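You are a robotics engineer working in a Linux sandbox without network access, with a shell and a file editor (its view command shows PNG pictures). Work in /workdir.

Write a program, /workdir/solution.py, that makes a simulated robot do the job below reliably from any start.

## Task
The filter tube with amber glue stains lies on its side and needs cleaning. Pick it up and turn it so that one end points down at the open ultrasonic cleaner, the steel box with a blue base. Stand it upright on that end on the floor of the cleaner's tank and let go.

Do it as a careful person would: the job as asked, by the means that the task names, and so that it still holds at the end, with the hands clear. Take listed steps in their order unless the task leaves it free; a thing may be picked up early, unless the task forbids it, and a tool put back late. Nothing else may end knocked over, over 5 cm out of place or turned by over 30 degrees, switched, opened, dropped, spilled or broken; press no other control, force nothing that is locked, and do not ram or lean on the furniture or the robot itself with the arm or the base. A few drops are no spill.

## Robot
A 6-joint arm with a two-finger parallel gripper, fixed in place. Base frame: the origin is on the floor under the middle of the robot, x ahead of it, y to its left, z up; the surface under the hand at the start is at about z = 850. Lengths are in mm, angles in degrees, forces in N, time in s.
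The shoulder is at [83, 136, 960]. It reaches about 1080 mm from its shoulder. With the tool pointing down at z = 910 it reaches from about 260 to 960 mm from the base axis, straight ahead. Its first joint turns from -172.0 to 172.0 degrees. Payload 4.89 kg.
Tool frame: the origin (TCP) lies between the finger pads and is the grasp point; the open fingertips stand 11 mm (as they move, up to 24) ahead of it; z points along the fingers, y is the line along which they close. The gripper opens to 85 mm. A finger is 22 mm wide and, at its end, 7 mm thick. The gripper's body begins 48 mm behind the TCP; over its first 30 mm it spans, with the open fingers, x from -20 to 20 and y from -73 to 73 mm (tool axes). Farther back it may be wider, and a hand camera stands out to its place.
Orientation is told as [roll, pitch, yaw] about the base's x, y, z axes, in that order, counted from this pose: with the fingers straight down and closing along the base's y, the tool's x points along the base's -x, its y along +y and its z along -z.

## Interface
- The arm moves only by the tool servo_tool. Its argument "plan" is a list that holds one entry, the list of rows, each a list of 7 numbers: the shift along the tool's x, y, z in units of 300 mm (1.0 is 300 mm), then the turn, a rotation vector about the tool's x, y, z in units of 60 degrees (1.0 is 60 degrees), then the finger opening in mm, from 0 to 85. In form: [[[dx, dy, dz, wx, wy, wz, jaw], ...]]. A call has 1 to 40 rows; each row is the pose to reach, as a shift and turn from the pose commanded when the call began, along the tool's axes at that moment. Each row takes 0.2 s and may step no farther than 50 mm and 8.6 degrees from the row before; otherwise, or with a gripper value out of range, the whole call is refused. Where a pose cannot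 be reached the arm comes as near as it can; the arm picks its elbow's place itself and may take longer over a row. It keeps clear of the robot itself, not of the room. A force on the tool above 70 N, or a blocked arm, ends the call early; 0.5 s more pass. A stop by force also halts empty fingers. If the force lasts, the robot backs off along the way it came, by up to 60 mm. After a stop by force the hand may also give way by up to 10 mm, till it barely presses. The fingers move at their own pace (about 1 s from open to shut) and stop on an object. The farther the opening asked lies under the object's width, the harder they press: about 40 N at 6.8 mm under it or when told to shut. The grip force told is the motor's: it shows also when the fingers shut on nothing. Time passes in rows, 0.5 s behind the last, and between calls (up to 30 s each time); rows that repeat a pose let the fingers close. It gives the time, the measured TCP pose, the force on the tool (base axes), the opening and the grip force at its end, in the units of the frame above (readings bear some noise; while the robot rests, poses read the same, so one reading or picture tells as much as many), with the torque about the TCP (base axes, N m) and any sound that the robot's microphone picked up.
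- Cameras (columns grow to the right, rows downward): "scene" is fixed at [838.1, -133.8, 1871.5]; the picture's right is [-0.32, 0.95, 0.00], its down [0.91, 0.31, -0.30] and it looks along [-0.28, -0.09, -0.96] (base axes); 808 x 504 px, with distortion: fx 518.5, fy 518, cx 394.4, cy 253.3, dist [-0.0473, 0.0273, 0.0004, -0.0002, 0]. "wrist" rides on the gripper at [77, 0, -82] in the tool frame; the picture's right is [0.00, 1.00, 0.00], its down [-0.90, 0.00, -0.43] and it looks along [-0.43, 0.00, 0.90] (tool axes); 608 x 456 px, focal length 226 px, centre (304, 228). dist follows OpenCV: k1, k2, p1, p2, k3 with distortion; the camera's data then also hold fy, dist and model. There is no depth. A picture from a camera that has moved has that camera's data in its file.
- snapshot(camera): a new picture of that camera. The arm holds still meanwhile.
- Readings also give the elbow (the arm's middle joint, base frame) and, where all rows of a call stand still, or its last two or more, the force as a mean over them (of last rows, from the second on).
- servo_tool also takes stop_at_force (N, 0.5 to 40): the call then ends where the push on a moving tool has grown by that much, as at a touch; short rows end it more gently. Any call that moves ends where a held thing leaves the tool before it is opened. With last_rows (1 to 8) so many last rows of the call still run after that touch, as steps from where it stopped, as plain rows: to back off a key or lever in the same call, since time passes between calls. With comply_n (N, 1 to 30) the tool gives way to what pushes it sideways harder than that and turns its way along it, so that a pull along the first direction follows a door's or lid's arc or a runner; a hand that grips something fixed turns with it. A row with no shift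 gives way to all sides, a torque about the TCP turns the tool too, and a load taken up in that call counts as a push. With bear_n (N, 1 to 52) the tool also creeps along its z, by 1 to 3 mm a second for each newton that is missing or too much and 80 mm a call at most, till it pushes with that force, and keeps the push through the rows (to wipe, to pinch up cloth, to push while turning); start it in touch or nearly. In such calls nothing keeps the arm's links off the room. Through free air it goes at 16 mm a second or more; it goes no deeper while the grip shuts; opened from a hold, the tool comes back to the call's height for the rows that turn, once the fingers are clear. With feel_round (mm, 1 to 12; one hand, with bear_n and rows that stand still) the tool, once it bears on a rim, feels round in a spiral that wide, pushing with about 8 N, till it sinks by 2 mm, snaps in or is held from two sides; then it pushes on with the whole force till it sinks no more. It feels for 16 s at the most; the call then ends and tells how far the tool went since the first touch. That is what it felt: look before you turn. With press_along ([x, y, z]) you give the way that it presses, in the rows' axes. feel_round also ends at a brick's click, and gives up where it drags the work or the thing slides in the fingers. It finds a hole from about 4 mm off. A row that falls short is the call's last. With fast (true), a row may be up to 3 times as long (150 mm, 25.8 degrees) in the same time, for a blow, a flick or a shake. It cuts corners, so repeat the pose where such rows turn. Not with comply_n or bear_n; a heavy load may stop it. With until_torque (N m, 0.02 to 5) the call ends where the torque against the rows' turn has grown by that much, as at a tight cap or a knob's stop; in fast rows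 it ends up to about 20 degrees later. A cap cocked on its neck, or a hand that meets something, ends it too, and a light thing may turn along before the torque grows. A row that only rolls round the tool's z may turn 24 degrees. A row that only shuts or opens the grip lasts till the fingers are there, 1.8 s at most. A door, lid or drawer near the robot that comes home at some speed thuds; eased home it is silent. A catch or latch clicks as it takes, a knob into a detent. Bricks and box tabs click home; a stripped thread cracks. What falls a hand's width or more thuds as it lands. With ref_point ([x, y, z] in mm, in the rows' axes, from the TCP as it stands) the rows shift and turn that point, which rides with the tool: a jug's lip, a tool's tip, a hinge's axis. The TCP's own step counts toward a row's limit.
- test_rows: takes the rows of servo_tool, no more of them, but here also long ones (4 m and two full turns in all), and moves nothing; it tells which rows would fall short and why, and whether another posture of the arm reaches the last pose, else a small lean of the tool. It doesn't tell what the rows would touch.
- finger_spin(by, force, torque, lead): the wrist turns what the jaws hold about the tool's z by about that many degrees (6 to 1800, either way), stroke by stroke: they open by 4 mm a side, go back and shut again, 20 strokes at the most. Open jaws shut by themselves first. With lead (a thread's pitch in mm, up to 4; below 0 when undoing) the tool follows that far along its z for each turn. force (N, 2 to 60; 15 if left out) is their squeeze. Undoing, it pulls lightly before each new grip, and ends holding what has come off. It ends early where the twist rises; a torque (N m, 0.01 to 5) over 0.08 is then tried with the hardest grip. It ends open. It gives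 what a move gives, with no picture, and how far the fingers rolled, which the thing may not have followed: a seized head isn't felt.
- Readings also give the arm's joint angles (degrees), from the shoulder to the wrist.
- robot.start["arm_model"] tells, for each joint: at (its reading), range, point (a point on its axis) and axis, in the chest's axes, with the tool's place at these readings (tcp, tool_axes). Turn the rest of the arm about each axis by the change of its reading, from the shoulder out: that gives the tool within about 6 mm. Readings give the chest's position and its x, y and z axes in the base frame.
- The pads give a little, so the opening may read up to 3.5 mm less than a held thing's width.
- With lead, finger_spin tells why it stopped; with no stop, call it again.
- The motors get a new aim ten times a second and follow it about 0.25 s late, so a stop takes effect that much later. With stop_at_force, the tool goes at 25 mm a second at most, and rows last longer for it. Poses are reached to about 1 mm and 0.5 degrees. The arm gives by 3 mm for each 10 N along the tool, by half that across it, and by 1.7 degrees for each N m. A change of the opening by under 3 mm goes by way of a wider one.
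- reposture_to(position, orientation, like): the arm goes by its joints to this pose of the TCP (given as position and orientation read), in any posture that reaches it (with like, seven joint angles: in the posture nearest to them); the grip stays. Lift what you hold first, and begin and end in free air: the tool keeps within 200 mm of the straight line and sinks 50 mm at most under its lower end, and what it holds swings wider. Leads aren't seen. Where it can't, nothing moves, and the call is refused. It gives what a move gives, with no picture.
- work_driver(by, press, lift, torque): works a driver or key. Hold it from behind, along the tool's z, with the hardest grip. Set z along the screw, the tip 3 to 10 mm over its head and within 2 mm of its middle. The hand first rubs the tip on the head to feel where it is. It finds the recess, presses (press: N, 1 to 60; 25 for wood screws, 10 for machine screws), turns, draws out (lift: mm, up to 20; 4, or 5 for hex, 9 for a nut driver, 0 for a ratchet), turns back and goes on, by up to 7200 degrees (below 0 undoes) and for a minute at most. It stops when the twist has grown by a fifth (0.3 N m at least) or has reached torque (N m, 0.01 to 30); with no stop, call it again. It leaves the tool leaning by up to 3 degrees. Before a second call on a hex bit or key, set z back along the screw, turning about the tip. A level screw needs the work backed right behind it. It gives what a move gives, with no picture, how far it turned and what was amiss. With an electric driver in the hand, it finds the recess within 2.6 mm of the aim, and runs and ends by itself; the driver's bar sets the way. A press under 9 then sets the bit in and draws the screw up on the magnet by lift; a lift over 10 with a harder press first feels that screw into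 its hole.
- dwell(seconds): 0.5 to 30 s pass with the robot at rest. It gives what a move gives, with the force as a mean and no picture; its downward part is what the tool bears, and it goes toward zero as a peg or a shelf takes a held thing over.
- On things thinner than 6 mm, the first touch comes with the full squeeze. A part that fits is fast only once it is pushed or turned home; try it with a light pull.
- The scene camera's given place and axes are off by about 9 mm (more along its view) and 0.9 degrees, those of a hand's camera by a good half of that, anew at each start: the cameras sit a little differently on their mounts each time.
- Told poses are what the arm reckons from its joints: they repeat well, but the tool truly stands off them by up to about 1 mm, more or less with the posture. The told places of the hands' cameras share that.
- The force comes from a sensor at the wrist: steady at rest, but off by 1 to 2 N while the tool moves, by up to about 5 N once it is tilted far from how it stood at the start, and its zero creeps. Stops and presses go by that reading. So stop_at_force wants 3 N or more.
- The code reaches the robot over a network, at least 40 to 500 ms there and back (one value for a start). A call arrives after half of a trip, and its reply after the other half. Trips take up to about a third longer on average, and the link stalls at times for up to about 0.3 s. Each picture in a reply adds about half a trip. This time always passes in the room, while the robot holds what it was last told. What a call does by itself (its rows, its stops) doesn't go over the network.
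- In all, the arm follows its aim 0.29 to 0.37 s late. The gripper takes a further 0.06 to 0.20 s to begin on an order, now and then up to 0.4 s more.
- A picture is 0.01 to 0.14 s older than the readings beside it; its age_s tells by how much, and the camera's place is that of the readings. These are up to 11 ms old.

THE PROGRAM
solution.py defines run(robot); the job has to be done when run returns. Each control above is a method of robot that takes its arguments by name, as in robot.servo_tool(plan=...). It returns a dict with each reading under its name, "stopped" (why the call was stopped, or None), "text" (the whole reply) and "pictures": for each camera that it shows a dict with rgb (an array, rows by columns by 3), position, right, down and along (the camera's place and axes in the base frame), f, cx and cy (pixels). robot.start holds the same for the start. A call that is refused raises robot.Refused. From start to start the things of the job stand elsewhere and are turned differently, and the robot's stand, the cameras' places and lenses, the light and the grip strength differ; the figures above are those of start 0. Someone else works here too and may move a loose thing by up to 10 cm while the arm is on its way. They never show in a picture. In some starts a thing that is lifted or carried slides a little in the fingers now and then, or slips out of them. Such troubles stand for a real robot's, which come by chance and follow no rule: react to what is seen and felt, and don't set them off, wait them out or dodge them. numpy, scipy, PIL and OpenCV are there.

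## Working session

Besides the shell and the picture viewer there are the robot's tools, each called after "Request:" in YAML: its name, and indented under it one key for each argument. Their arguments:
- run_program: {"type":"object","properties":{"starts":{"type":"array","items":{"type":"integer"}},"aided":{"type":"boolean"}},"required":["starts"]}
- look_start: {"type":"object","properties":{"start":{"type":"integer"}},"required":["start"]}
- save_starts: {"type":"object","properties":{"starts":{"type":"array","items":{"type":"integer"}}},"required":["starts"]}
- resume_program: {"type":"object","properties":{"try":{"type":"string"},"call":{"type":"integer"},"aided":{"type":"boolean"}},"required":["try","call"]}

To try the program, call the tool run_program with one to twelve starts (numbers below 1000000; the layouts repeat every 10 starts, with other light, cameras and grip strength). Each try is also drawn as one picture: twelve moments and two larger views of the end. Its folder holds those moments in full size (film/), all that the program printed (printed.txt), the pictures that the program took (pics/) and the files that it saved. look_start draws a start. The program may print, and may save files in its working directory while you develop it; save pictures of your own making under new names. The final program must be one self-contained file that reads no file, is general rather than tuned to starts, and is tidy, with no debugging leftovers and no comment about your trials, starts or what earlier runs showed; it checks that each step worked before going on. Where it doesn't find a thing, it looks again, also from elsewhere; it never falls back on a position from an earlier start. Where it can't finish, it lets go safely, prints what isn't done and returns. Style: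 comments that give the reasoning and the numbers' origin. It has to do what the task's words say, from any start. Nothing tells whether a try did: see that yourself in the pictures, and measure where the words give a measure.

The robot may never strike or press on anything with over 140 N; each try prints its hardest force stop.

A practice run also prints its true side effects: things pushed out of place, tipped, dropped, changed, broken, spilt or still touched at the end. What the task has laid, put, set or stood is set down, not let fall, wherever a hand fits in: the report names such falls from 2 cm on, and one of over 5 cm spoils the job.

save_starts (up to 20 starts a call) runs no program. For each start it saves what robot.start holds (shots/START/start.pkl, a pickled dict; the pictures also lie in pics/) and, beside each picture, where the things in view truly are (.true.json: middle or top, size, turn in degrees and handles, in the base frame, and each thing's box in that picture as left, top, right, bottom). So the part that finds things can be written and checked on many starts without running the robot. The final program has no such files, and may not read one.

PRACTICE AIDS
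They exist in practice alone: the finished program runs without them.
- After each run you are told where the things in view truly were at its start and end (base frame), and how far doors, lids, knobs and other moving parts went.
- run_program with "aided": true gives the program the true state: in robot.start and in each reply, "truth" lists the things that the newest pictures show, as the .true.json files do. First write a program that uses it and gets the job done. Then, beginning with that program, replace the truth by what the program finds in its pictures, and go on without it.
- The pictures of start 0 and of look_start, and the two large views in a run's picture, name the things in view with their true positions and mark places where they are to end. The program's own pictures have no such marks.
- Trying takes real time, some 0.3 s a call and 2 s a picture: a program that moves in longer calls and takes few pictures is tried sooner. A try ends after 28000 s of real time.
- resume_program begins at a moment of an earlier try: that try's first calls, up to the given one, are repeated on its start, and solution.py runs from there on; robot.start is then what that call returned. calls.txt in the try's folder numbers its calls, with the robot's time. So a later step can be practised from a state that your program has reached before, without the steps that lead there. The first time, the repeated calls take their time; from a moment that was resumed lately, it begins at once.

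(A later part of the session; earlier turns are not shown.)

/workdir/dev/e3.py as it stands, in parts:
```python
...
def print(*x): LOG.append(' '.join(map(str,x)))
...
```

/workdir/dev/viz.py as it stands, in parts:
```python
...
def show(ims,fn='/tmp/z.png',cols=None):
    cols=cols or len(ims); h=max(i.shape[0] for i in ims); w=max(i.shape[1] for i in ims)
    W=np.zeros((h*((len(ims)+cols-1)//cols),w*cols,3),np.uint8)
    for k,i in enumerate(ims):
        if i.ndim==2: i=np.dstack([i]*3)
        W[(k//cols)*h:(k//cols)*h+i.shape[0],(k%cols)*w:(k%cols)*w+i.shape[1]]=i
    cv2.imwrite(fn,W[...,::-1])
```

Request:
run_program:
  starts: [3,4,5,6,8,9,12]
  aided: true

```text
start 3: the program crashed; ended at 60 s after 47 calls; force stops 0; side effects: used screen is still touched; picture: runs/006_start3/film.png
truly, at the start (base frame, mm): used filter screen middle [455.0, -542.0, 868.0], turned 45.0 degrees; cleaner lid middle [709.0, 48.0, 1132.0], turned to 105.0 degrees (shut 0.0, open 105.0); ultrasonic cleaner plug middle [621.0, 114.0, 950.0], turned 45.0 degrees; coil tester plug middle [387.0, -119.0, 950.0], turned 45.0 degrees; coil test key middle [580.0, -212.0, 900.0], slid to -0.0 (shut 0.0, open 2.0); ultrasonic cleaner cord middle [638.0, 49.0, 865.0]; ultrasonic cleaner middle [788.0, -30.0, 947.0], turned 45.0 degrees; coil tester middle [537.0, -226.0, 888.0], turned 45.0 degrees; coil tester cord middle [423.0, -161.0, 865.0]; pulse counter plug middle [288.0, -218.0, 950.0], turned 45.0 degrees; cleaner timer dial middle [822.0, -137.0, 892.0], turned to 0.0 degrees (shut 0.0, open 180.0); encoder wheel crank middle [420.0, -349.0, 914.0], turned to 0.0 degrees (shut 0.0, open 360.0); sponge middle [806.0, -269.0, 866.0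]
truly, at the end (base frame, mm): used filter screen middle [492.0, -522.0, 1118.0], turned -148.0 degrees; encoder wheel crank middle [420.0, -349.0, 914.0], turned to 0.0 degrees (shut 0.0, open 360.0); counter zero key middle [344.0, -384.0, 912.0], slid to -0.0 (shut 0.0, open 2.0); used strainer disc middle [508.0, -468.0, 855.0], turned 45.0 degrees; steel parts tray middle [495.0, -502.0, 859.0], turned 45.0 degrees; wire basket middle [679.0, -382.0, 897.0], turned 45.0 degrees; pulse counter plug middle [288.0, -218.0, 950.0], turned 45.0 degrees; coil tester middle [537.0, -226.0, 888.0], turned 45.0 degrees; coil test key middle [580.0, -212.0, 900.0], slid to -0.0 (shut 0.0, open 2.0); parts scale middle [661.0, -668.0, 859.0], turned 45.0 degrees; gauge plunger middle [816.0, -547.0, 988.0], slid to -0.0 (shut 0.0, open 25.0); pulse counter cord middle [288.0, -272.0, 867.0]; nozzle case lid middle [276.0, -716.0, 869.0], turned to -0.0 degrees (shut 0.0, open 170.0); cleaning wire tube middle [275.0, -716.0, 865.0], turned 2.0 degrees; glue nozzle middle [274.0, -715.0, 857.0], turned 47.0 degrees; nozzle case middle [275.0, -716.0, 856.0], turned 47.0 degrees
truly, parts that move: cleaner lid turns from 0 (shut) to 105 (open) degrees: 105 at the start, 105 to 105 on the way, 105 at the end; coil test key slides from 0 (shut) to 2 (open) mm: -0 at the start, -0 to -0 on the way, -0 at the end; cleaner timer dial turns from 0 (shut) to 180 (open) degrees: 0 at the start, 0 to 0 on the way, 0 at the end; encoder wheel crank turns from 0 (shut) to 360 (open) degrees: 0 at the start, 0 to 0 on the way, 0 at the end; counter zero key slides from 0 (shut) to 2 (open) mm: -0 at the start, -0 to -0 on the way, -0 at the end; nozzle case lid turns from 0 (shut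) to 170 (open) degrees: -0 at the start, -0 to -0 on the way, -0 at the end; needle case lid turns from 0 (shut) to 170 (open) degrees: -0 at the start, -0 to -0 on the way, -0 at the end; nozzle case lid turns from 0 (shut) to 170 (open) degrees: -0 at the start, -0 to -0 on the way, -0 at the end
['MOVED ([ 482., -526.,  869.]), -60.0)', 'UNREAC [ 459.5        -487.02885683  960.        ]']
Traceback (most recent call last):
  File "solution.py", line 165, in run
    try: job(a,robot)
         ~~~^^^^^^^^^
  File "solution.py", line 217, in job
    P,R=plan_place(a.k,cl,ct,at,a.k.joints(*a.cmd))
        ~~~~~~~~~~^^^^^^^^^^^^^^^^^^^^^^^^^^^^^^^^^
  File "solution.py", line 138, in plan_place
    sc=min(g,14)-0.02*np.abs(qs[0]-qnow)[[0,4]].sum()-0.05*np.hypot(fw,sd)
                             ~~~~~^~~~~
TypeError: unsupported operand type(s) for -: 'float' and 'NoneType'

start 4: the program ran to its end; ended at 74 s after 59 calls; force stops 0; side effects: none; picture: runs/006_start4/film.png
truly, at the start (base frame, mm): used filter screen middle [491.0, -506.0, 868.0], turned 45.0 degrees; ultrasonic cleaner plug middle [656.0, 150.0, 950.0], turned 45.0 degrees; coil tester plug middle [423.0, -83.0, 950.0], turned 45.0 degrees
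truly, at the end (base frame, mm): used filter screen middle [839.0, 24.0, 1003.0], turned -53.0 degrees; cleaner lid middle [904.0, 100.0, 1132.0], turned to 105.0 degrees (shut 0.0, open 105.0); ultrasonic cleaner middle [832.0, 17.0, 947.0], turned -41.0 degrees; cleaner start key middle [826.0, -90.0, 894.0], slid to -0.0 (shut 0.0, open 2.0); cleaner timer dial middle [727.0, -24.0, 892.0], turned to 0.0 degrees (shut 0.0, open 180.0); ultrasonic cleaner plug middle [656.0, 150.0, 950.0], turned 45.0 degrees; air pump knob middle [1085.0, -216.0, 1042.0], slid to -0.0 (shut 0.0, open 60.0); coil test key middle [615.0, -177.0, 900.0], slid to -0.0 (shut 0.0, open 2.0); ultrasonic cleaner cord middle [761.0, 134.0, 868.0]; parts brush middle [962.0, -113.0, 867.0], turned 37.0 degrees; sponge middle [841.0, -234.0, 866.0]; filter housing cap middle [972.0, -329.0, 965.0], turned 45.0 degrees
truly, parts that move: cleaner lid turns from 0 (shut) to 105 (open) degrees: 105 at the start, 105 to 105 on the way, 105 at the end; cleaner timer dial turns from 0 (shut) to 180 (open) degrees: 0 at the start, 0 to 0 on the way, 0 at the end; coil test key slides from 0 (shut) to 2 (open) mm: -0 at the start, -0 to -0 on the way, -0 at the end; cleaner start key slides from 0 (shut) to 2 (open) mm: -0 at the start, -0 to -0 on the way, -0 at the end; counter zero key slides from 0 (shut) to 2 (open) mm: -0 at the start, -0 to -0 on the way, -0 at the end; encoder wheel crank turns from 0 (shut) to 360 (open) degrees: 0 at the start, 0 to 0 on the way, 0 at the end; nozzle case lid turns from 0 (shut) to 170 (open) degrees: -0 at the start, -0 to -0 on the way, -0 at the end; needle case lid turns from 0 (shut) to 170 (open) degrees: -0 at the start, -0 to -0 on the way, -0 at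 the end
[]

start 5: the program ran to its end; ended at 69 s after 44 calls; force stops 0; side effects: none; picture: runs/006_start5/film.png
truly, at the start (base frame, mm): used filter screen middle [491.0, -506.0, 868.0], turned 45.0 degrees; pulse counter plug middle [324.0, -182.0, 950.0], turned 45.0 degrees; counter zero key middle [380.0, -349.0, 912.0], slid to -0.0 (shut 0.0, open 2.0); encoder wheel crank middle [455.0, -314.0, 914.0], turned to 0.0 degrees (shut 0.0, open 360.0); coil tester plug middle [423.0, -83.0, 950.0], turned 45.0 degrees; pulse counter cord middle [324.0, -237.0, 867.0]; coil tester cord middle [459.0, -126.0, 865.0]; coil tester middle [573.0, -191.0, 888.0], turned 45.0 degrees
truly, at the end (base frame, mm): used filter screen middle [498.0, -500.0, 869.0], turned 45.0 degrees; steel parts tray middle [530.0, -467.0, 859.0], turned 45.0 degrees; used strainer disc middle [543.0, -433.0, 855.0], turned 45.0 degrees; counter zero key middle [380.0, -349.0, 912.0], slid to -0.0 (shut 0.0, open 2.0); encoder wheel crank middle [455.0, -314.0, 914.0], turned to 0.0 degrees (shut 0.0, open 360.0); nozzle case lid middle [311.0, -681.0, 869.0], turned to -0.0 degrees (shut 0.0, open 170.0); cleaning wire tube middle [310.0, -681.0, 865.0], turned 2.0 degrees; glue nozzle middle [310.0, -680.0, 857.0], turned 47.0 degrees; nozzle case middle [311.0, -681.0, 856.0], turned 47.0 degrees; wire basket middle [714.0, -346.0, 897.0], turned 45.0 degrees; pulse counter cord middle [324.0, -237.0, 867.0]; parts scale middle [697.0, -633.0, 859.0], turned 45.0 degrees; needle case lid middle [349.0, -728.0, 863.0], turned to -0.0 degrees (shut 0.0, open 170.0); needle case middle [349.0, -728.0, 855.0], turned 46.0 degrees; valve needle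 middle [349.0, -728.0, 856.0], turned 46.0 degrees; coil tester middle [573.0, -191.0, 888.0], turned 45.0 degrees
truly, parts that move: counter zero key slides from 0 (shut) to 2 (open) mm: -0 at the start, -0 to -0 on the way, -0 at the end; encoder wheel crank turns from 0 (shut) to 360 (open) degrees: 0 at the start, 0 to 0 on the way, 0 at the end; cleaner lid turns from 0 (shut) to 105 (open) degrees: 105 at the start, 105 to 105 on the way, 105 at the end; coil test key slides from 0 (shut) to 2 (open) mm: -0 at the start, -0 to -0 on the way, -0 at the end; cleaner timer dial turns from 0 (shut) to 180 (open) degrees: 0 at the start, 0 to 0 on the way, 0 at the end; nozzle case lid turns from 0 (shut) to 170 (open) degrees: -0 at the start, -0 to -0 on the way, -0 at the end; needle case lid turns from 0 (shut) to 170 (open) degrees: -0 at the start, -0 to -0 on the way, -0 at the end
['LOST e [0.0, 0.0, 1.0]]']

start 6: the program ran to its end; ended at 57 s after 46 calls; force stops 0; side effects: none; picture: runs/006_start6/film.png
truly, at the start (base frame, mm): used filter screen middle [805.0, 39.0, 868.0], turned 90.0 degrees; pulse counter plug middle [458.0, 150.0, 950.0], turned 90.0 degrees; coil tester plug middle [458.0, 290.0, 950.0], turned 90.0 degrees; counter zero key middle [615.0, 72.0, 912.0], slid to -0.0 (shut 0.0, open 2.0); encoder wheel crank middle [643.0, 150.0, 914.0], turned to 0.0 degrees (shut 0.0, open 360.0); pulse counter cord middle [496.0, 112.0, 867.0]; coil tester cord middle [514.0, 285.0, 865.0]
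truly, at the end (base frame, mm): used filter screen middle [718.0, 64.0, 879.0], turned -36.0 degrees; counter zero key middle [615.0, 72.0, 912.0], slid to -0.0 (shut 0.0, open 2.0); encoder wheel crank middle [643.0, 150.0, 914.0], turned to 0.0 degrees (shut 0.0, open 360.0); steel parts tray middle [805.0, 90.0, 859.0], turned 91.0 degrees; used strainer disc middle [790.0, 123.0, 855.0], turned 91.0 degrees; pulse counter plug middle [458.0, 150.0, 950.0], turned 90.0 degrees; nozzle case lid middle [801.0, -211.0, 869.0], turned to -0.0 degrees (shut 0.0, open 170.0); cleaning wire tube middle [801.0, -212.0, 865.0], turned 47.0 degrees; glue nozzle middle [800.0, -212.0, 857.0], turned 92.0 degrees; nozzle case middle [801.0, -212.0, 856.0], turned 92.0 degrees; wire basket middle [850.0, 310.0, 897.0], turned 90.0 degrees; pulse counter cord middle [496.0, 112.0, 867.0]; parts scale middle [1040.0, 95.0, 859.0], turned 90.0 degrees; needle case lid middle [862.0, -218.0, 863.0], turned to -0.0 degrees (shut 0.0, open 170.0); coil tester middle [640.0, 320.0, 888.0], turned 90.0 degrees; needle case middle [862.0, -219.0, 855.0], turned 91.0 degrees
truly, parts that move: counter zero key slides from 0 (shut) to 2 (open) mm: -0 at the start, -0 to -0 on the way, -0 at the end; encoder wheel crank turns from 0 (shut) to 360 (open) degrees: 0 at the start, 0 to 0 on the way, 0 at the end; cleaner lid turns from 0 (shut) to 105 (open) degrees: 104.9 at the start, 104.9 to 104.9 on the way, 104.9 at the end; cleaner start key slides from 0 (shut) to 2 (open) mm: -0 at the start, -0 to -0 on the way, -0 at the end; coil test key slides from 0 (shut) to 2 (open) mm: -0 at the start, -0 to -0 on the way, -0 at the end; cleaner timer dial turns from 0 (shut) to 180 (open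) degrees: 0 at the start, 0 to 0 on the way, 0 at the end; nozzle case lid turns from 0 (shut) to 170 (open) degrees: -0 at the start, -0 to -0 on the way, -0 at the end; needle case lid turns from 0 (shut) to 170 (open) degrees: -0 at the start, -0 to -0 on the way, -0 at the end
['LOST 9 [0.0003, 0.0, 1.0]]\nstopped in row 9: the held thing left the tool; t']

start 8: the program ran to its end; ended at 83 s after 60 calls; force stops 0; side effects: none; picture: runs/006_start8/film.png
truly, at the start (base frame, mm): used filter screen middle [705.0, -61.0, 868.0], turned 90.0 degrees; pulse counter plug middle [358.0, 50.0, 950.0], turned 90.0 degrees; encoder wheel crank middle [543.0, 50.0, 914.0], turned to 0.0 degrees (shut 0.0, open 360.0); coil tester plug middle [358.0, 190.0, 950.0], turned 90.0 degrees; counter zero key middle [515.0, -28.0, 912.0], slid to -0.0 (shut 0.0, open 2.0); pulse counter cord middle [396.0, 12.0, 867.0]; coil tester cord middle [413.0, 185.0, 865.0]; coil tester middle [540.0, 220.0, 888.0], turned 90.0 degrees; coil test key middle [560.0, 260.0, 900.0], slid to -0.0 (shut 0.0, open 2.0)
truly, at the end (base frame, mm): used filter screen middle [555.0, 558.0, 1003.0], turned -1.0 degrees; cleaner lid middle [462.0, 573.0, 1132.0], turned to 105.0 degrees (shut 0.0, open 105.0); ultrasonic cleaner middle [571.0, 553.0, 947.0], turned 80.0 degrees; cleaner timer dial middle [659.0, 484.0, 892.0], turned to 0.0 degrees (shut 0.0, open 180.0); ultrasonic cleaner plug middle [358.0, 520.0, 950.0], turned 90.0 degrees; cleaner start key middle [666.0, 603.0, 894.0], slid to -0.0 (shut 0.0, open 2.0); air pump knob middle [920.0, 565.0, 1042.0], slid to -0.0 (shut 0.0, open 60.0); coil test key middle [560.0, 260.0, 900.0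], slid to -0.0 (shut 0.0, open 2.0); ultrasonic cleaner cord middle [414.0, 501.0, 865.0]; parts brush middle [760.0, 550.0, 867.0], turned 82.0 degrees; sponge middle [760.0, 380.0, 866.0]
truly, parts that move: encoder wheel crank turns from 0 (shut) to 360 (open) degrees: 0 at the start, 0 to 0 on the way, 0 at the end; counter zero key slides from 0 (shut) to 2 (open) mm: -0 at the start, -0 to -0 on the way, -0 at the end; coil test key slides from 0 (shut) to 2 (open) mm: -0 at the start, -0 to -0 on the way, -0 at the end; cleaner lid turns from 0 (shut) to 105 (open) degrees: 105 at the start, 105 to 105 on the way, 105 at the end; cleaner timer dial turns from 0 (shut) to 180 (open) degrees: 0 at the start, 0 to 0 on the way, 0 at the end; cleaner start key slides from 0 (shut) to 2 (open) mm: -0 at the start, -0 to -0 on the way, -0 at the end; nozzle case lid turns from 0 (shut) to 170 (open) degrees: -0 at the start, -0 to -0 on the way, -0 at the end; needle case lid turns from 0 (shut) to 170 (open) degrees: -0 at the start, -0 to -0 on the way, -0 at the end
[]

start 9: the program ran to its end; ended at 83 s after 66 calls; force stops 0; side effects: none; picture: runs/006_start9/film.png
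truly, at the start (base frame, mm): used filter screen middle [754.0, 385.0, 868.0], turned 135.0 degrees; cleaner lid middle [295.0, 551.0, 1134.0], turned to 100.0 degrees (shut 0.0, open 105.0); coil tester plug middle [331.0, 317.0, 950.0], turned 135.0 degrees; ultrasonic cleaner plug middle [98.0, 550.0, 950.0], turned 135.0 degrees; pulse counter plug middle [430.0, 218.0, 950.0], turned 135.0 degrees; coil tester cord middle [374.0, 353.0, 865.0]; coil test key middle [424.0, 509.0, 900.0], slid to -0.0 (shut 0.0, open 2.0); ultrasonic cleaner middle [248.0, 643.0, 947.0], turned -153.0 degrees; ultrasonic cleaner cord middle [217.0, 552.0, 868.0]; coil tester middle [438.0, 467.0, 888.0], turned 135.0 degrees; encoder wheel crank middle [561.0, 349.0, 914.0], turned to 0.0 degrees (shut 0.0, open 360.0); pulse counter cord middle [484.0, 218.0, 867.0]
truly, at the end (base frame, mm): used filter screen middle [261.0, 678.0, 1003.0], turned 124.0 degrees; cleaner lid middle [295.0, 551.0, 1134.0], turned to 100.2 degrees (shut 0.0, open 105.0); ultrasonic cleaner plug middle [98.0, 550.0, 950.0], turned 135.0 degrees; ultrasonic cleaner middle [248.0, 643.0, 947.0], turned -153.0 degrees; ultrasonic cleaner cord middle [217.0, 552.0, 868.0]; coil test key middle [424.0, 509.0, 900.0], slid to -0.0 (shut 0.0, open 2.0); coil tester plug middle [331.0, 317.0, 950.0], turned 135.0 degrees
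truly, parts that move: cleaner lid turns from 0 (shut) to 105 (open) degrees: 100 at the start, 100 to 100.2 on the way, 100.2 at the end; coil test key slides from 0 (shut) to 2 (open) mm: -0 at the start, -0 to -0 on the way, -0 at the end; encoder wheel crank turns from 0 (shut) to 360 (open) degrees: 0 at the start, 0 to 0 on the way, 0 at the end; counter zero key slides from 0 (shut) to 2 (open) mm: -0 at the start, -0 to -0 on the way, -0 at the end; nozzle case lid turns from 0 (shut) to 170 (open) degrees: -0 at the start, -0 to -0 on the way, -0 at the end; needle case lid turns from 0 (shut) to 170 (open) degrees: -0 at the start, -0 to -0 on the way, -0 at the end; nozzle case lid turns from 0 (shut) to 170 (open) degrees: -0 at the start, -0 to -0 on the way, -0 at the end; nozzle case lid turns from 0 (shut) to 170 (open) degrees: -0 at the start, -0 to -0 on the way, -0 at the end
['MOVED ([735., 409., 869.]), 85.0)']

start 12: the program crashed; ended at 52 s after 46 calls; force stops 0; side effects: used screen is still touched; picture: runs/006_start12/film.png
truly, at the start (base frame, mm): used filter screen middle [805.0, -561.0, 868.0], turned 90.0 degrees; cleaner lid middle [556.0, -72.0, 1132.0], turned to 105.0 degrees (shut 0.0, open 105.0); ultrasonic cleaner plug middle [458.0, 20.0, 950.0], turned 90.0 degrees; ultrasonic cleaner middle [620.0, 18.0, 947.0], turned 145.0 degrees; ultrasonic cleaner cord middle [522.0, -43.0, 867.0]; coil tester plug middle [458.0, -310.0, 950.0], turned 90.0 degrees; cleaner timer dial middle [720.0, 69.0, 892.0], turned to 0.0 degrees (shut 0.0, open 180.0)
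truly, at the end (base frame, mm): used filter screen middle [809.0, -522.0, 1006.0], turned -53.0 degrees; steel parts tray middle [805.0, -505.0, 859.0], turned 90.0 degrees; used strainer disc middle [790.0, -472.0, 855.0], turned 90.0 degrees; counter zero key middle [615.0, -528.0, 912.0], slid to -0.0 (shut 0.0, open 2.0); encoder wheel crank middle [643.0, -450.0, 914.0], turned to 0.0 degrees (shut 0.0, open 360.0); nozzle case lid middle [801.0, -811.0, 869.0], turned to -0.0 degrees (shut 0.0, open 170.0); cleaning wire tube middle [801.0, -812.0, 865.0], turned 47.0 degrees; wire basket middle [850.0, -290.0, 897.0], turned 90.0 degrees; glue nozzle middle [800.0, -812.0, 857.0], turned 92.0 degrees; parts scale middle [1040.0, -505.0, 859.0], turned 90.0 degrees; nozzle case middle [801.0, -812.0, 856.0], turned 92.0 degrees; needle case lid middle [862.0, -818.0, 863.0], turned to -0.0 degrees (shut 0.0, open 170.0); pulse counter cord middle [496.0, -488.0, 867.0]; needle case middle [862.0, -819.0, 855.0], turned 91.0 degrees; coil tester middle [640.0, -280.0, 888.0], turned 90.0 degrees; pulse counter plug middle [458.0, -450.0, 950.0], turned 90.0 degrees
truly, parts that move: cleaner lid turns from 0 (shut) to 105 (open) degrees: 105 at the start, 105 to 105 on the way, 105 at the end; cleaner timer dial turns from 0 (shut) to 180 (open) degrees: 0 at the start, 0 to 0 on the way, 0 at the end; counter zero key slides from 0 (shut) to 2 (open) mm: -0 at the start, -0 to -0 on the way, -0 at the end; encoder wheel crank turns from 0 (shut) to 360 (open) degrees: 0 at the start, 0 to 0 on the way, 0 at the end; coil test key slides from 0 (shut) to 2 (open) mm: -0 at the start, -0 to -0 on the way, -0 at the end; nozzle case lid turns from 0 (shut) to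 170 (open) degrees: -0 at the start, -0 to -0 on the way, -0 at the end; needle case lid turns from 0 (shut) to 170 (open) degrees: -0 at the start, -0 to -0 on the way, -0 at the end; nozzle case lid turns from 0 (shut) to 170 (open) degrees: -0 at the start, -0 to -0 on the way, -0 at the end
['UNREAC [ 635. -561. 1220.]', 'UNREAC [ 655. -531. 1190.]', 'MOVED ([ 816., -532.,  869.]), 38.0)']
Traceback (most recent call last):
  File "solution.py", line 165, in run
    try: job(a,robot)
         ~~~^^^^^^^^^
  File "solution.py", line 217, in job
    P,R=plan_place(a.k,cl,ct,at,a.k.joints(*a.cmd))
        ~~~~~~~~~~^^^^^^^^^^^^^^^^^^^^^^^^^^^^^^^^^
  File "solution.py", line 138, in plan_place
    sc=min(g,14)-0.02*np.abs(qs[0]-qnow)[[0,4]].sum()-0.05*np.hypot(fw,sd)
                             ~~~~~^~~~~
TypeError: unsupported operand type(s) for -: 'float' and 'NoneType'
```

```bash
cd /workdir
for s in 5 6; do echo "== $s"; grep -A22 " at used" runs/006_start$s/log.txt | sed 's/ F \[.*\] w/ w/; s/used filter screen/tube/' | cut -c1-190; done; for s in 4 8 9; do echo == $s; grep -E "(gripped|lifted|pre|over|in|down|end) used|^place" runs/006_start$s/log.txt | sed 's/used filter screen/tube/'; done
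```

```text
== 5
    at tube [493.0, -504.0, 868.0] 42.0 90 [851.0, 885.0] [29.7  7.2 32.1]
t59.4 [468.3, -469.2, 879.7] err 0.2 0.1 w 28.5 19.6 ['mean force: [1.47, 1.12, -0.51]']
    gripped tube [498.0, -500.0, 868.0] 45.0 90 [851.0, 885.0] [30.1  0.7 32.6]
t61.7 [468.3, -469.1, 919.7] err 0.1 0.1 w 0.0 13.8 []
    lifted tube [498.0, -500.0, 869.0] 45.0 90 [851.0, 886.0] [ 9.5  0.9 65.7]
LOST e: [-0.24, 0.18, -0.17]
width: 0.0
grip_force: 13.8
joint angles: [-65.7, 17.3, 0.0, 120.6, 168.3, 79.2, 162.3]
elbow: [118.1, -113.1, 1366.0]
joints allow a turn about the tool's z of: [10.0, -330.0]
chest position: [-0.1, -0.1, 960.0]
chest axes: [[1.0, 0.0, 0.0], [0.0, 1.0, 0.0], [0.0, 0.0, 1.0]]
t64.6 [468.3, -469.1, 919.5] err 0.2 0.1 w 85.2 0.1 ['mean force: [2.06, 1.16, -0.92]']
    lost tube [498.0, -500.0, 869.0] 45.0 90 [851.0, 886.0] [ 9.6  0.9 65.5]
    lost tube [498.0, -500.0, 869.0] 45.0 90 [851.0, 886.0] [ 9.6  0.9 65.5]
== 6
    at tube [806.0, 42.0, 868.0] 87.0 90 [851.0, 885.0] [30.8  6.4 32. ]
t47.9 [763.0, 49.1, 880.4] err 0.9 0.2 w 28.8 26.4 ['mean force: [0.42, -0.78, 2.51]']
    gripped tube [806.0, 49.0, 868.0] 90.0 90 [851.0, 885.0] [29.8  0.  33.4]
    gripped steel parts tray [805.0, 90.0, 859.0] 91.0 0 [850.0, 868.0] [ 24.1 -41.   40.4]
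t49.5 [762.8, 49.1, 920.6] err 0.3 0.3 w 28.4 26.9 []
    lifted tube [806.0, 49.0, 908.0] 90.0 90 [891.0, 925.0] [29.9 -0.  33.6]
t52.0 [763.9, 48.7, 1102.9] err 27.5 0.3 w 0.0 20.0 ['stopped in row 9: the held thing left the tool; the commanded pose is now the measured one']
    lifted tube [718.0, 64.0, 879.0] -36.0 74 [847.0, 911.0] [-157.6  -16.2  165.5]
LOST 9.2, 85.8, 172.8]
elbow: [162.0, -8.0, 1372.9]
joints allow a turn about the tool's z of: [0.0, -340.0]
chest position: [0.3, -0.1, 960.0]
chest axes: [[1.0, 0.0, -0.0003], [0.0, 1.0, 0.0], [0.0003, 0.0, 1.0]]
stopped in row 9: the held thing left the tool; the commanded pose is now the measured one
t54.5 [763.0, 48.9, 1104.1] err 1.5 0.2 w 85.2 0.2 ['mean force: [0.24, -1.06, 0.56]']
    lost tube [718.0, 64.0, 879.0] -36.0 74 [847.0, 911.0] [-158.   -16.1  166.4]
    lost tube [718.0, 64.0, 879.0] -36.0 74 [847.0, 911.0] [-158.   -16.1  166.4]
== 4
    gripped tube [499.0, -500.0, 868.0] 46.0 90 [851.0, 886.0] [30.7 -0.1 33.1]
    lifted tube [499.0, -500.0, 908.0] 46.0 90 [891.0, 925.0] [31.5 -0.4 33.4]
    lifted tube [499.0, -500.0, 1118.0] 46.0 90 [1101.0, 1135.0] [31.2  0.  33. ]
place [ 8.7 10.9 49.  10.   0. ] [-24.  29.  91. 145.  36. -61.]
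    pre tube [786.0, -35.0, 1232.0] -51.0 25 [1173.0, 1291.0] [30.7  0.1 33.5]
    over tube [838.0, 25.0, 1138.0] -53.0 1 [1081.0, 1195.0] [30.9 -0.  33. ]
    over tube [838.0, 25.0, 1138.0] -53.0 1 [1081.0, 1195.0] [30.9 -0.  33. ]
    in tube [839.0, 25.0, 1028.0] -53.0 1 [971.0, 1085.0] [30.6 -0.3 33.7]
    down tube [839.0, 25.0, 1003.0] -53.0 1 [946.0, 1060.0] [30.9 -0.4 33.8]
    end tube [839.0, 24.0, 1003.0] -53.0 0 [946.0, 1060.0] [ 29.9  -0.3 251.8]
== 8
    gripped tube [705.0, -51.0, 868.0] 90.0 90 [851.0, 885.0] [28.7 -0.4 32.7]
    lifted tube [705.0, -51.0, 908.0] 90.0 90 [891.0, 926.0] [29.  -0.4 32.8]
    lifted tube [706.0, -52.0, 1118.0] 90.0 90 [1101.0, 1135.0] [29.7  0.1 33.2]
place [  4.6   7.3 100.   10.   15. ] [ 21.  26.  94. 137.  34. -70.]
    pre tube [568.0, 481.0, 1231.0] 0.0 25 [1172.0, 1290.0] [30.  -0.1 32.6]
    over tube [555.0, 559.0, 1137.0] -1.0 0 [1080.0, 1194.0] [29.4 -0.1 32.7]
    over tube [555.0, 559.0, 1137.0] -1.0 0 [1080.0, 1194.0] [29.4 -0.1 32.7]
    in tube [554.0, 559.0, 1027.0] -1.0 0 [969.0, 1084.0] [29.2  0.5 32.7]
    down tube [554.0, 558.0, 1003.0] -1.0 0 [946.0, 1060.0] [29.5  0.2 32.3]
    end tube [555.0, 558.0, 1003.0] -1.0 0 [946.0, 1060.0] [ 31.4  15.6 251. ]
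== 9
    gripped tube [726.0, 410.0, 868.0] -5.0 90 [851.0, 885.0] [29.3  0.6 32.7]
    lifted tube [726.0, 410.0, 908.0] -5.0 90 [891.0, 926.0] [29.4  1.  32.3]
    lifted tube [725.0, 410.0, 1118.0] -5.0 90 [1101.0, 1135.0] [29.5  0.1 32.2]
place [ 0.6  4.  47.  20.  15. ] [ 70.  21. 112. 189. 109.  13.]
    pre tube [201.0, 614.0, 1227.0] 124.0 15 [1168.0, 1287.0] [27.1  0.  39.5]
    over tube [256.0, 673.0, 1136.0] 124.0 10 [1076.0, 1195.0] [26.7  0.  39.4]
    over tube [256.0, 673.0, 1136.0] 124.0 10 [1076.0, 1195.0] [26.7  0.  39.4]
    in tube [255.0, 672.0, 1021.0] 124.0 8 [963.0, 1080.0] [31.7 -0.1 41.8]
    down tube [255.0, 672.0, 1004.0] 124.0 8 [946.0, 1063.0] [31.3  0.4 41.1]
    end tube [261.0, 678.0, 1003.0] 124.0 0 [946.0, 1060.0] [  6.4  14.7 263. ]
```

```bash
cd /workdir/dev; python3 -c "
from viz import *
ims=[]
for n in (5,6):
    S=pickle.load(open(f'../runs/006_start{n}/shots.pkl','rb'))
    W=[s for s in S if s['cam']=='wrist'][-4:]
    print([s['tag'] for s in W])
    ims+=[cv2.resize(s['pic']['rgb'],(400,300),interpolation=cv2.INTER_AREA) for s in W]
show(ims,cols=4)
"
```

```text
['at', 'gripped', 'lifted', 'lost']
['gripped', 'lifted', 'lifted', 'lost']
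```

View /tmp/z.png

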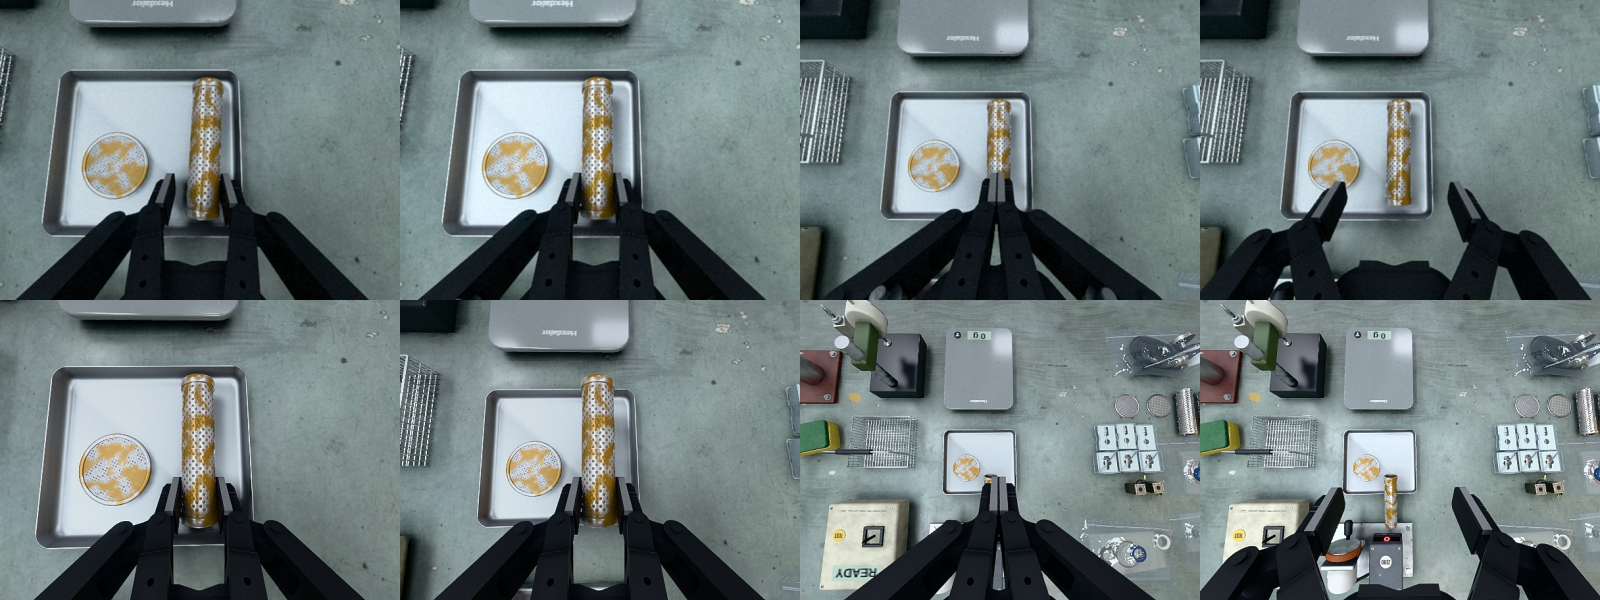

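```bash
cd /workdir/dev
cat > vis1.py <<'EOF'
import numpy as np, cv2
from scipy.spatial.transform import Rotation as Rot
from scipy.optimize import least_squares
UP=np.array([0,0,1.])
class View:
    def __init__(s,pic,jaw=None):
        s.rgb=np.ascontiguousarray(pic['rgb']); s.h,s.w=s.rgb.shape[:2]
        s.K=np.array([[pic['f'],0,pic['cx']],[0,pic.get('fy',pic['f']),pic['cy']],[0,0,1.]])
        if 'dist' in pic: s.rgb=cv2.undistort(s.rgb,s.K,np.array(pic['dist'],float))
        U,_,Vt=np.linalg.svd(np.column_stack([pic['right'],pic['down'],pic['along']]))
        s.told=(np.array(pic['position'],float),U@Vt); s.mount(np.zeros(6))
        s.free=np.ones((s.h,s.w),bool)
        if jaw is not None: s.free=~hand_mask(jaw,s)
        s.grey=cv2.cvtColor(s.rgb,cv2.COLOR_RGB2GRAY).astype(np.float32)
    def mount(s,d):
        p,R=s.told; s.p=p+R@d[:3]; s.R=R@Rot.from_rotvec(d[3:6],degrees=True).as_matrix()
    def pix(s,P):
        c=(np.asarray(P)-s.p)@s.R
        return c[...,:2]/np.maximum(c[...,2:],1e-3)*(s.K[0,0],s.K[1,1])+s.K[:2,2]
    def rays(s,uv):
        x=(np.asarray(uv,float)-s.K[:2,2])/(s.K[0,0],s.K[1,1])
        return x@s.R[:,:2].T+s.R[:,2]
    def hit(s,uv,z):
        r=s.rays(uv); return s.p+r*((z-s.p[2])/r[...,2])[...,None]
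    def plane(s,z):
        return s.K@s.R.T@np.column_stack([(1,0,0),(0,1,0),(0,0,z)-s.p])
    def flat(s,img,z,corner,n,mm):
        H=s.plane(z)@np.array([[mm,0,corner[0]],[0,mm,corner[1]],[0,0,1.]])
        return cv2.warpPerspective(img,H,n,flags=cv2.INTER_LINEAR|cv2.WARP_INVERSE_MAP)
def hand_mask(jaw,v):
    m=np.zeros((v.h,v.w),np.uint8)
    x=jaw/2*1.8+6
    half=[(x-22,305),(x-16,252),(x+42,252),(x+70,305),(x+150,330),(320,410),(320,460),(0,460),(0,355),(x-22,355)]
    for sg in (-1,1): cv2.fillPoly(m,[np.array([(304+sg*a,b) for a,b in half],np.int32)],1)
    return m>0
def calibrate(views,mid,bench=850.,prior=2.):
    x=np.zeros(7); mm=2.; n=360; corner=np.asarray(mid[:2])-n*mm/2; r=11
    for reach in (12,4):
        F=[]
        for v in views:
            v.mount(x); g=np.log(v.grey+20)
            f=v.flat(cv2.GaussianBlur(g,(0,0),.7),bench+x[6],corner,(n,n),mm)
            ok=v.flat(v.free.astype(np.float32),bench+x[6],corner,(n,n),mm)>.99
            F.append((cv2.GaussianBlur(f,(0,0),.8)-cv2.GaussianBlur(f,(0,0),4),cv2.erode(ok.astype(np.uint8),np.ones((2*(r+reach)+7,)*2),borderValue=0)))
        pairs=[]
        for i in range(len(views)):
            for j in range(i):
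                A=[]
                for b in range(0,n,12):
                    for a in range(0,n,12):
                        if not(F[i][1][b,a] and F[j][1][b,a]): continue
                        R=r+reach
                        c=cv2.matchTemplate(F[j][0][b-R:b+R+1,a-R:a+R+1],F[i][0][b-r:b+r+1,a-r:a+r+1],cv2.TM_CCOEFF_NORMED)
                        _,top,_,(u,w)=cv2.minMaxLoc(c)
                        if top<.6 or min(u,w)<1 or max(u,w)>2*reach-1: continue
                        du=(c[w,u+1]-c[w,u-1])/2/(2*top-c[w,u+1]-c[w,u-1]+1e-9); dw=(c[w+1,u]-c[w-1,u])/2/(2*top-c[w+1,u]-c[w-1,u]+1e-9)
                        A.append((a,b,a+u+du-reach,b+w+dw-reach))
                if A:
                    A=np.array(A)*mm+np.tile(corner,2); z=np.full((len(A),1),bench+x[6])
                    pairs.append((views[i],views[j],views[i].pix(np.hstack([A[:,:2],z])),views[j].pix(np.hstack([A[:,2:],z]))))
        def miss(x):
            for v in views: v.mount(x)
            return np.concatenate([(a.hit(p,bench+x[6])-b.hit(q,bench+x[6]))[:,:2].ravel() for a,b,p,q in pairs]+[x/[8,8,8,1,1,1,prior]])
        for sc in ((4,1.5,.7) if reach>5 else (.7,.5)):
            x=least_squares(miss,x,loss='cauchy',f_scale=sc).x
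        e=np.hypot(*miss(x)[:-7].reshape(-1,2).T)
    return x,(e<1.2).sum(),len(e),np.median(e)
EOF
cat > t_cal.py <<'EOF'
from vis1 import *
import pickle,time,glob
np.set_printoptions(precision=2,suppress=True,linewidth=150)
def load(d):
    S=pickle.load(open(f'../runs/{d}/shots.pkl','rb'))
    return S
def tr(s,n='used filter screen'):
    for x in s['truth'] or []:
        if x['name']==n: return x
if __name__=='__main__':
  for d in ['006_start%d'%i for i in (3,4,5,6,8,9,12)]:
    S=load(d); W={}
    for s in S:
        if s['cam']=='wrist': W.setdefault(s['tag'],s)
    T=tr(S[0])['centre']
    for tags,pr in ((('s0','s1','s2'),30),(('s0','s1','s2'),.05),(('s0v','s1u','s2u','v4'),30),(('s0v','s1u','s2u','v4'),.05)):
        t=time.time()
        V=[View(W[k]['pic'],85) for k in tags]
        print(d,pr,*calibrate(V,T,prior=pr),'%.1fs'%(time.time()-t))
EOF
python3 t_cal.py
```

```text
006_start3 30 [-0.83 -0.1  -7.33  0.37 -0.3   0.61  6.32] 128 554 2.0967165314916567 0.3s
006_start3 0.05 [-0.84 -1.2  -9.49  0.27 -0.25  0.25  0.  ] 147 599 1.9809454335058088 0.3s
006_start3 30 [-0.51 -0.02 -6.07  0.4  -0.26  0.2   2.03] 326 974 1.7192819926937606 0.6s
006_start3 0.05 [-0.52 -0.   -6.09  0.4  -0.26  0.2   1.95] 331 978 1.7423762465750152 0.4s
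006_start4 30 [ 1.39  2.82 -5.91 -0.08 -0.28  0.08  4.79] 164 611 1.8468755167866275 0.3s
006_start4 0.05 [ 1.27  2.13 -7.01 -0.14 -0.22 -0.17  0.  ] 204 649 1.7121540145355474 0.3s
006_start4 30 [ 1.06  2.47 -6.32 -0.14 -0.15 -0.43  2.04] 401 1032 1.4743554374339554 0.4s
006_start4 0.05 [ 1.07  2.49 -6.25 -0.13 -0.15 -0.44  2.  ] 394 1027 1.4837660911828192 0.5s
006_start5 30 [ 3.02 -3.42 -6.03  0.31 -0.16 -0.24  3.8 ] 113 501 2.335108681189016 0.3s
006_start5 0.05 [ 2.5  -4.29 -8.09  0.22 -0.04 -0.78  0.  ] 133 537 2.212449620338397 0.3s
006_start5 30 [ 3.63 -2.93 -6.55  0.38 -0.2  -0.38  2.61] 268 911 1.8515533818136465 0.4s
006_start5 0.05 [ 3.64 -2.94 -6.49  0.38 -0.2  -0.38  2.49] 269 908 1.8635126990231194 0.5s
006_start6 30 [ 0.78 -6.54  0.59 -0.29  0.66 -0.15  0.54] 224 601 1.7410463510501382 0.3s
006_start6 0.05 [ 0.35 -7.01  0.49 -0.33  0.75 -0.43  0.  ] 206 607 1.6481313736128835 0.3s
006_start6 30 [ 0.85 -6.3  -0.52 -0.27  0.63  0.03  4.73] 292 1011 1.7112601023495793 0.6s
006_start6 0.05 [ 0.86 -6.3  -0.52 -0.27  0.63  0.04  4.57] 297 1016 1.6901438863103357 0.5s
006_start8 30 [ 0.26  0.77  4.71  0.17  0.06 -0.5   1.43] 209 627 1.6888975184241446 0.3s
006_start8 0.05 [ 0.34  0.71  4.1   0.16  0.03 -0.34  0.  ] 236 634 1.6371598826582154 0.3s
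006_start8 30 [ 1.06  0.89  3.    0.18 -0.07  0.13  1.84] 430 1025 1.416159052595818 0.5s
006_start8 0.05 [ 1.07  0.89  3.03  0.19 -0.07  0.13  1.78] 431 1022 1.411272123120537 0.8s
006_start9 30 [ 1.42 -6.23 -7.43 -0.44  0.37  0.38 10.  ] 114 509 2.3647604754937337 0.3s
006_start9 0.05 [ -0.81  -8.76 -10.22  -0.63   0.77  -0.62   0.  ] 135 577 2.258198560773778 0.3s
006_start9 30 [ 0.11 -8.28 -5.46 -0.5   0.64 -0.15  1.96] 267 957 2.0451781254851755 0.6s
006_start9 0.05 [ 0.1  -8.3  -5.34 -0.5   0.64 -0.14  1.73] 272 954 2.0154212860699214 0.4s
006_start12 30 [-3.15 -0.69 -0.95  0.93  0.19 -0.07  0.72] 303 509 0.872569330444562 0.3s
006_start12 0.05 [-3.4  -0.75 -0.29  0.94  0.19 -0.07  0.  ] 299 509 0.9112815512996414 0.3s
006_start12 30 [-0.36 -4.56 -1.63  0.92  0.1  -0.37  0.34] 740 1544 1.2577402013709098 0.7s
006_start12 0.05 [ 0.01 -4.19 -1.64  0.91  0.09 -0.36 -0.  ] 772 1569 1.2138382198085178 0.6s
```

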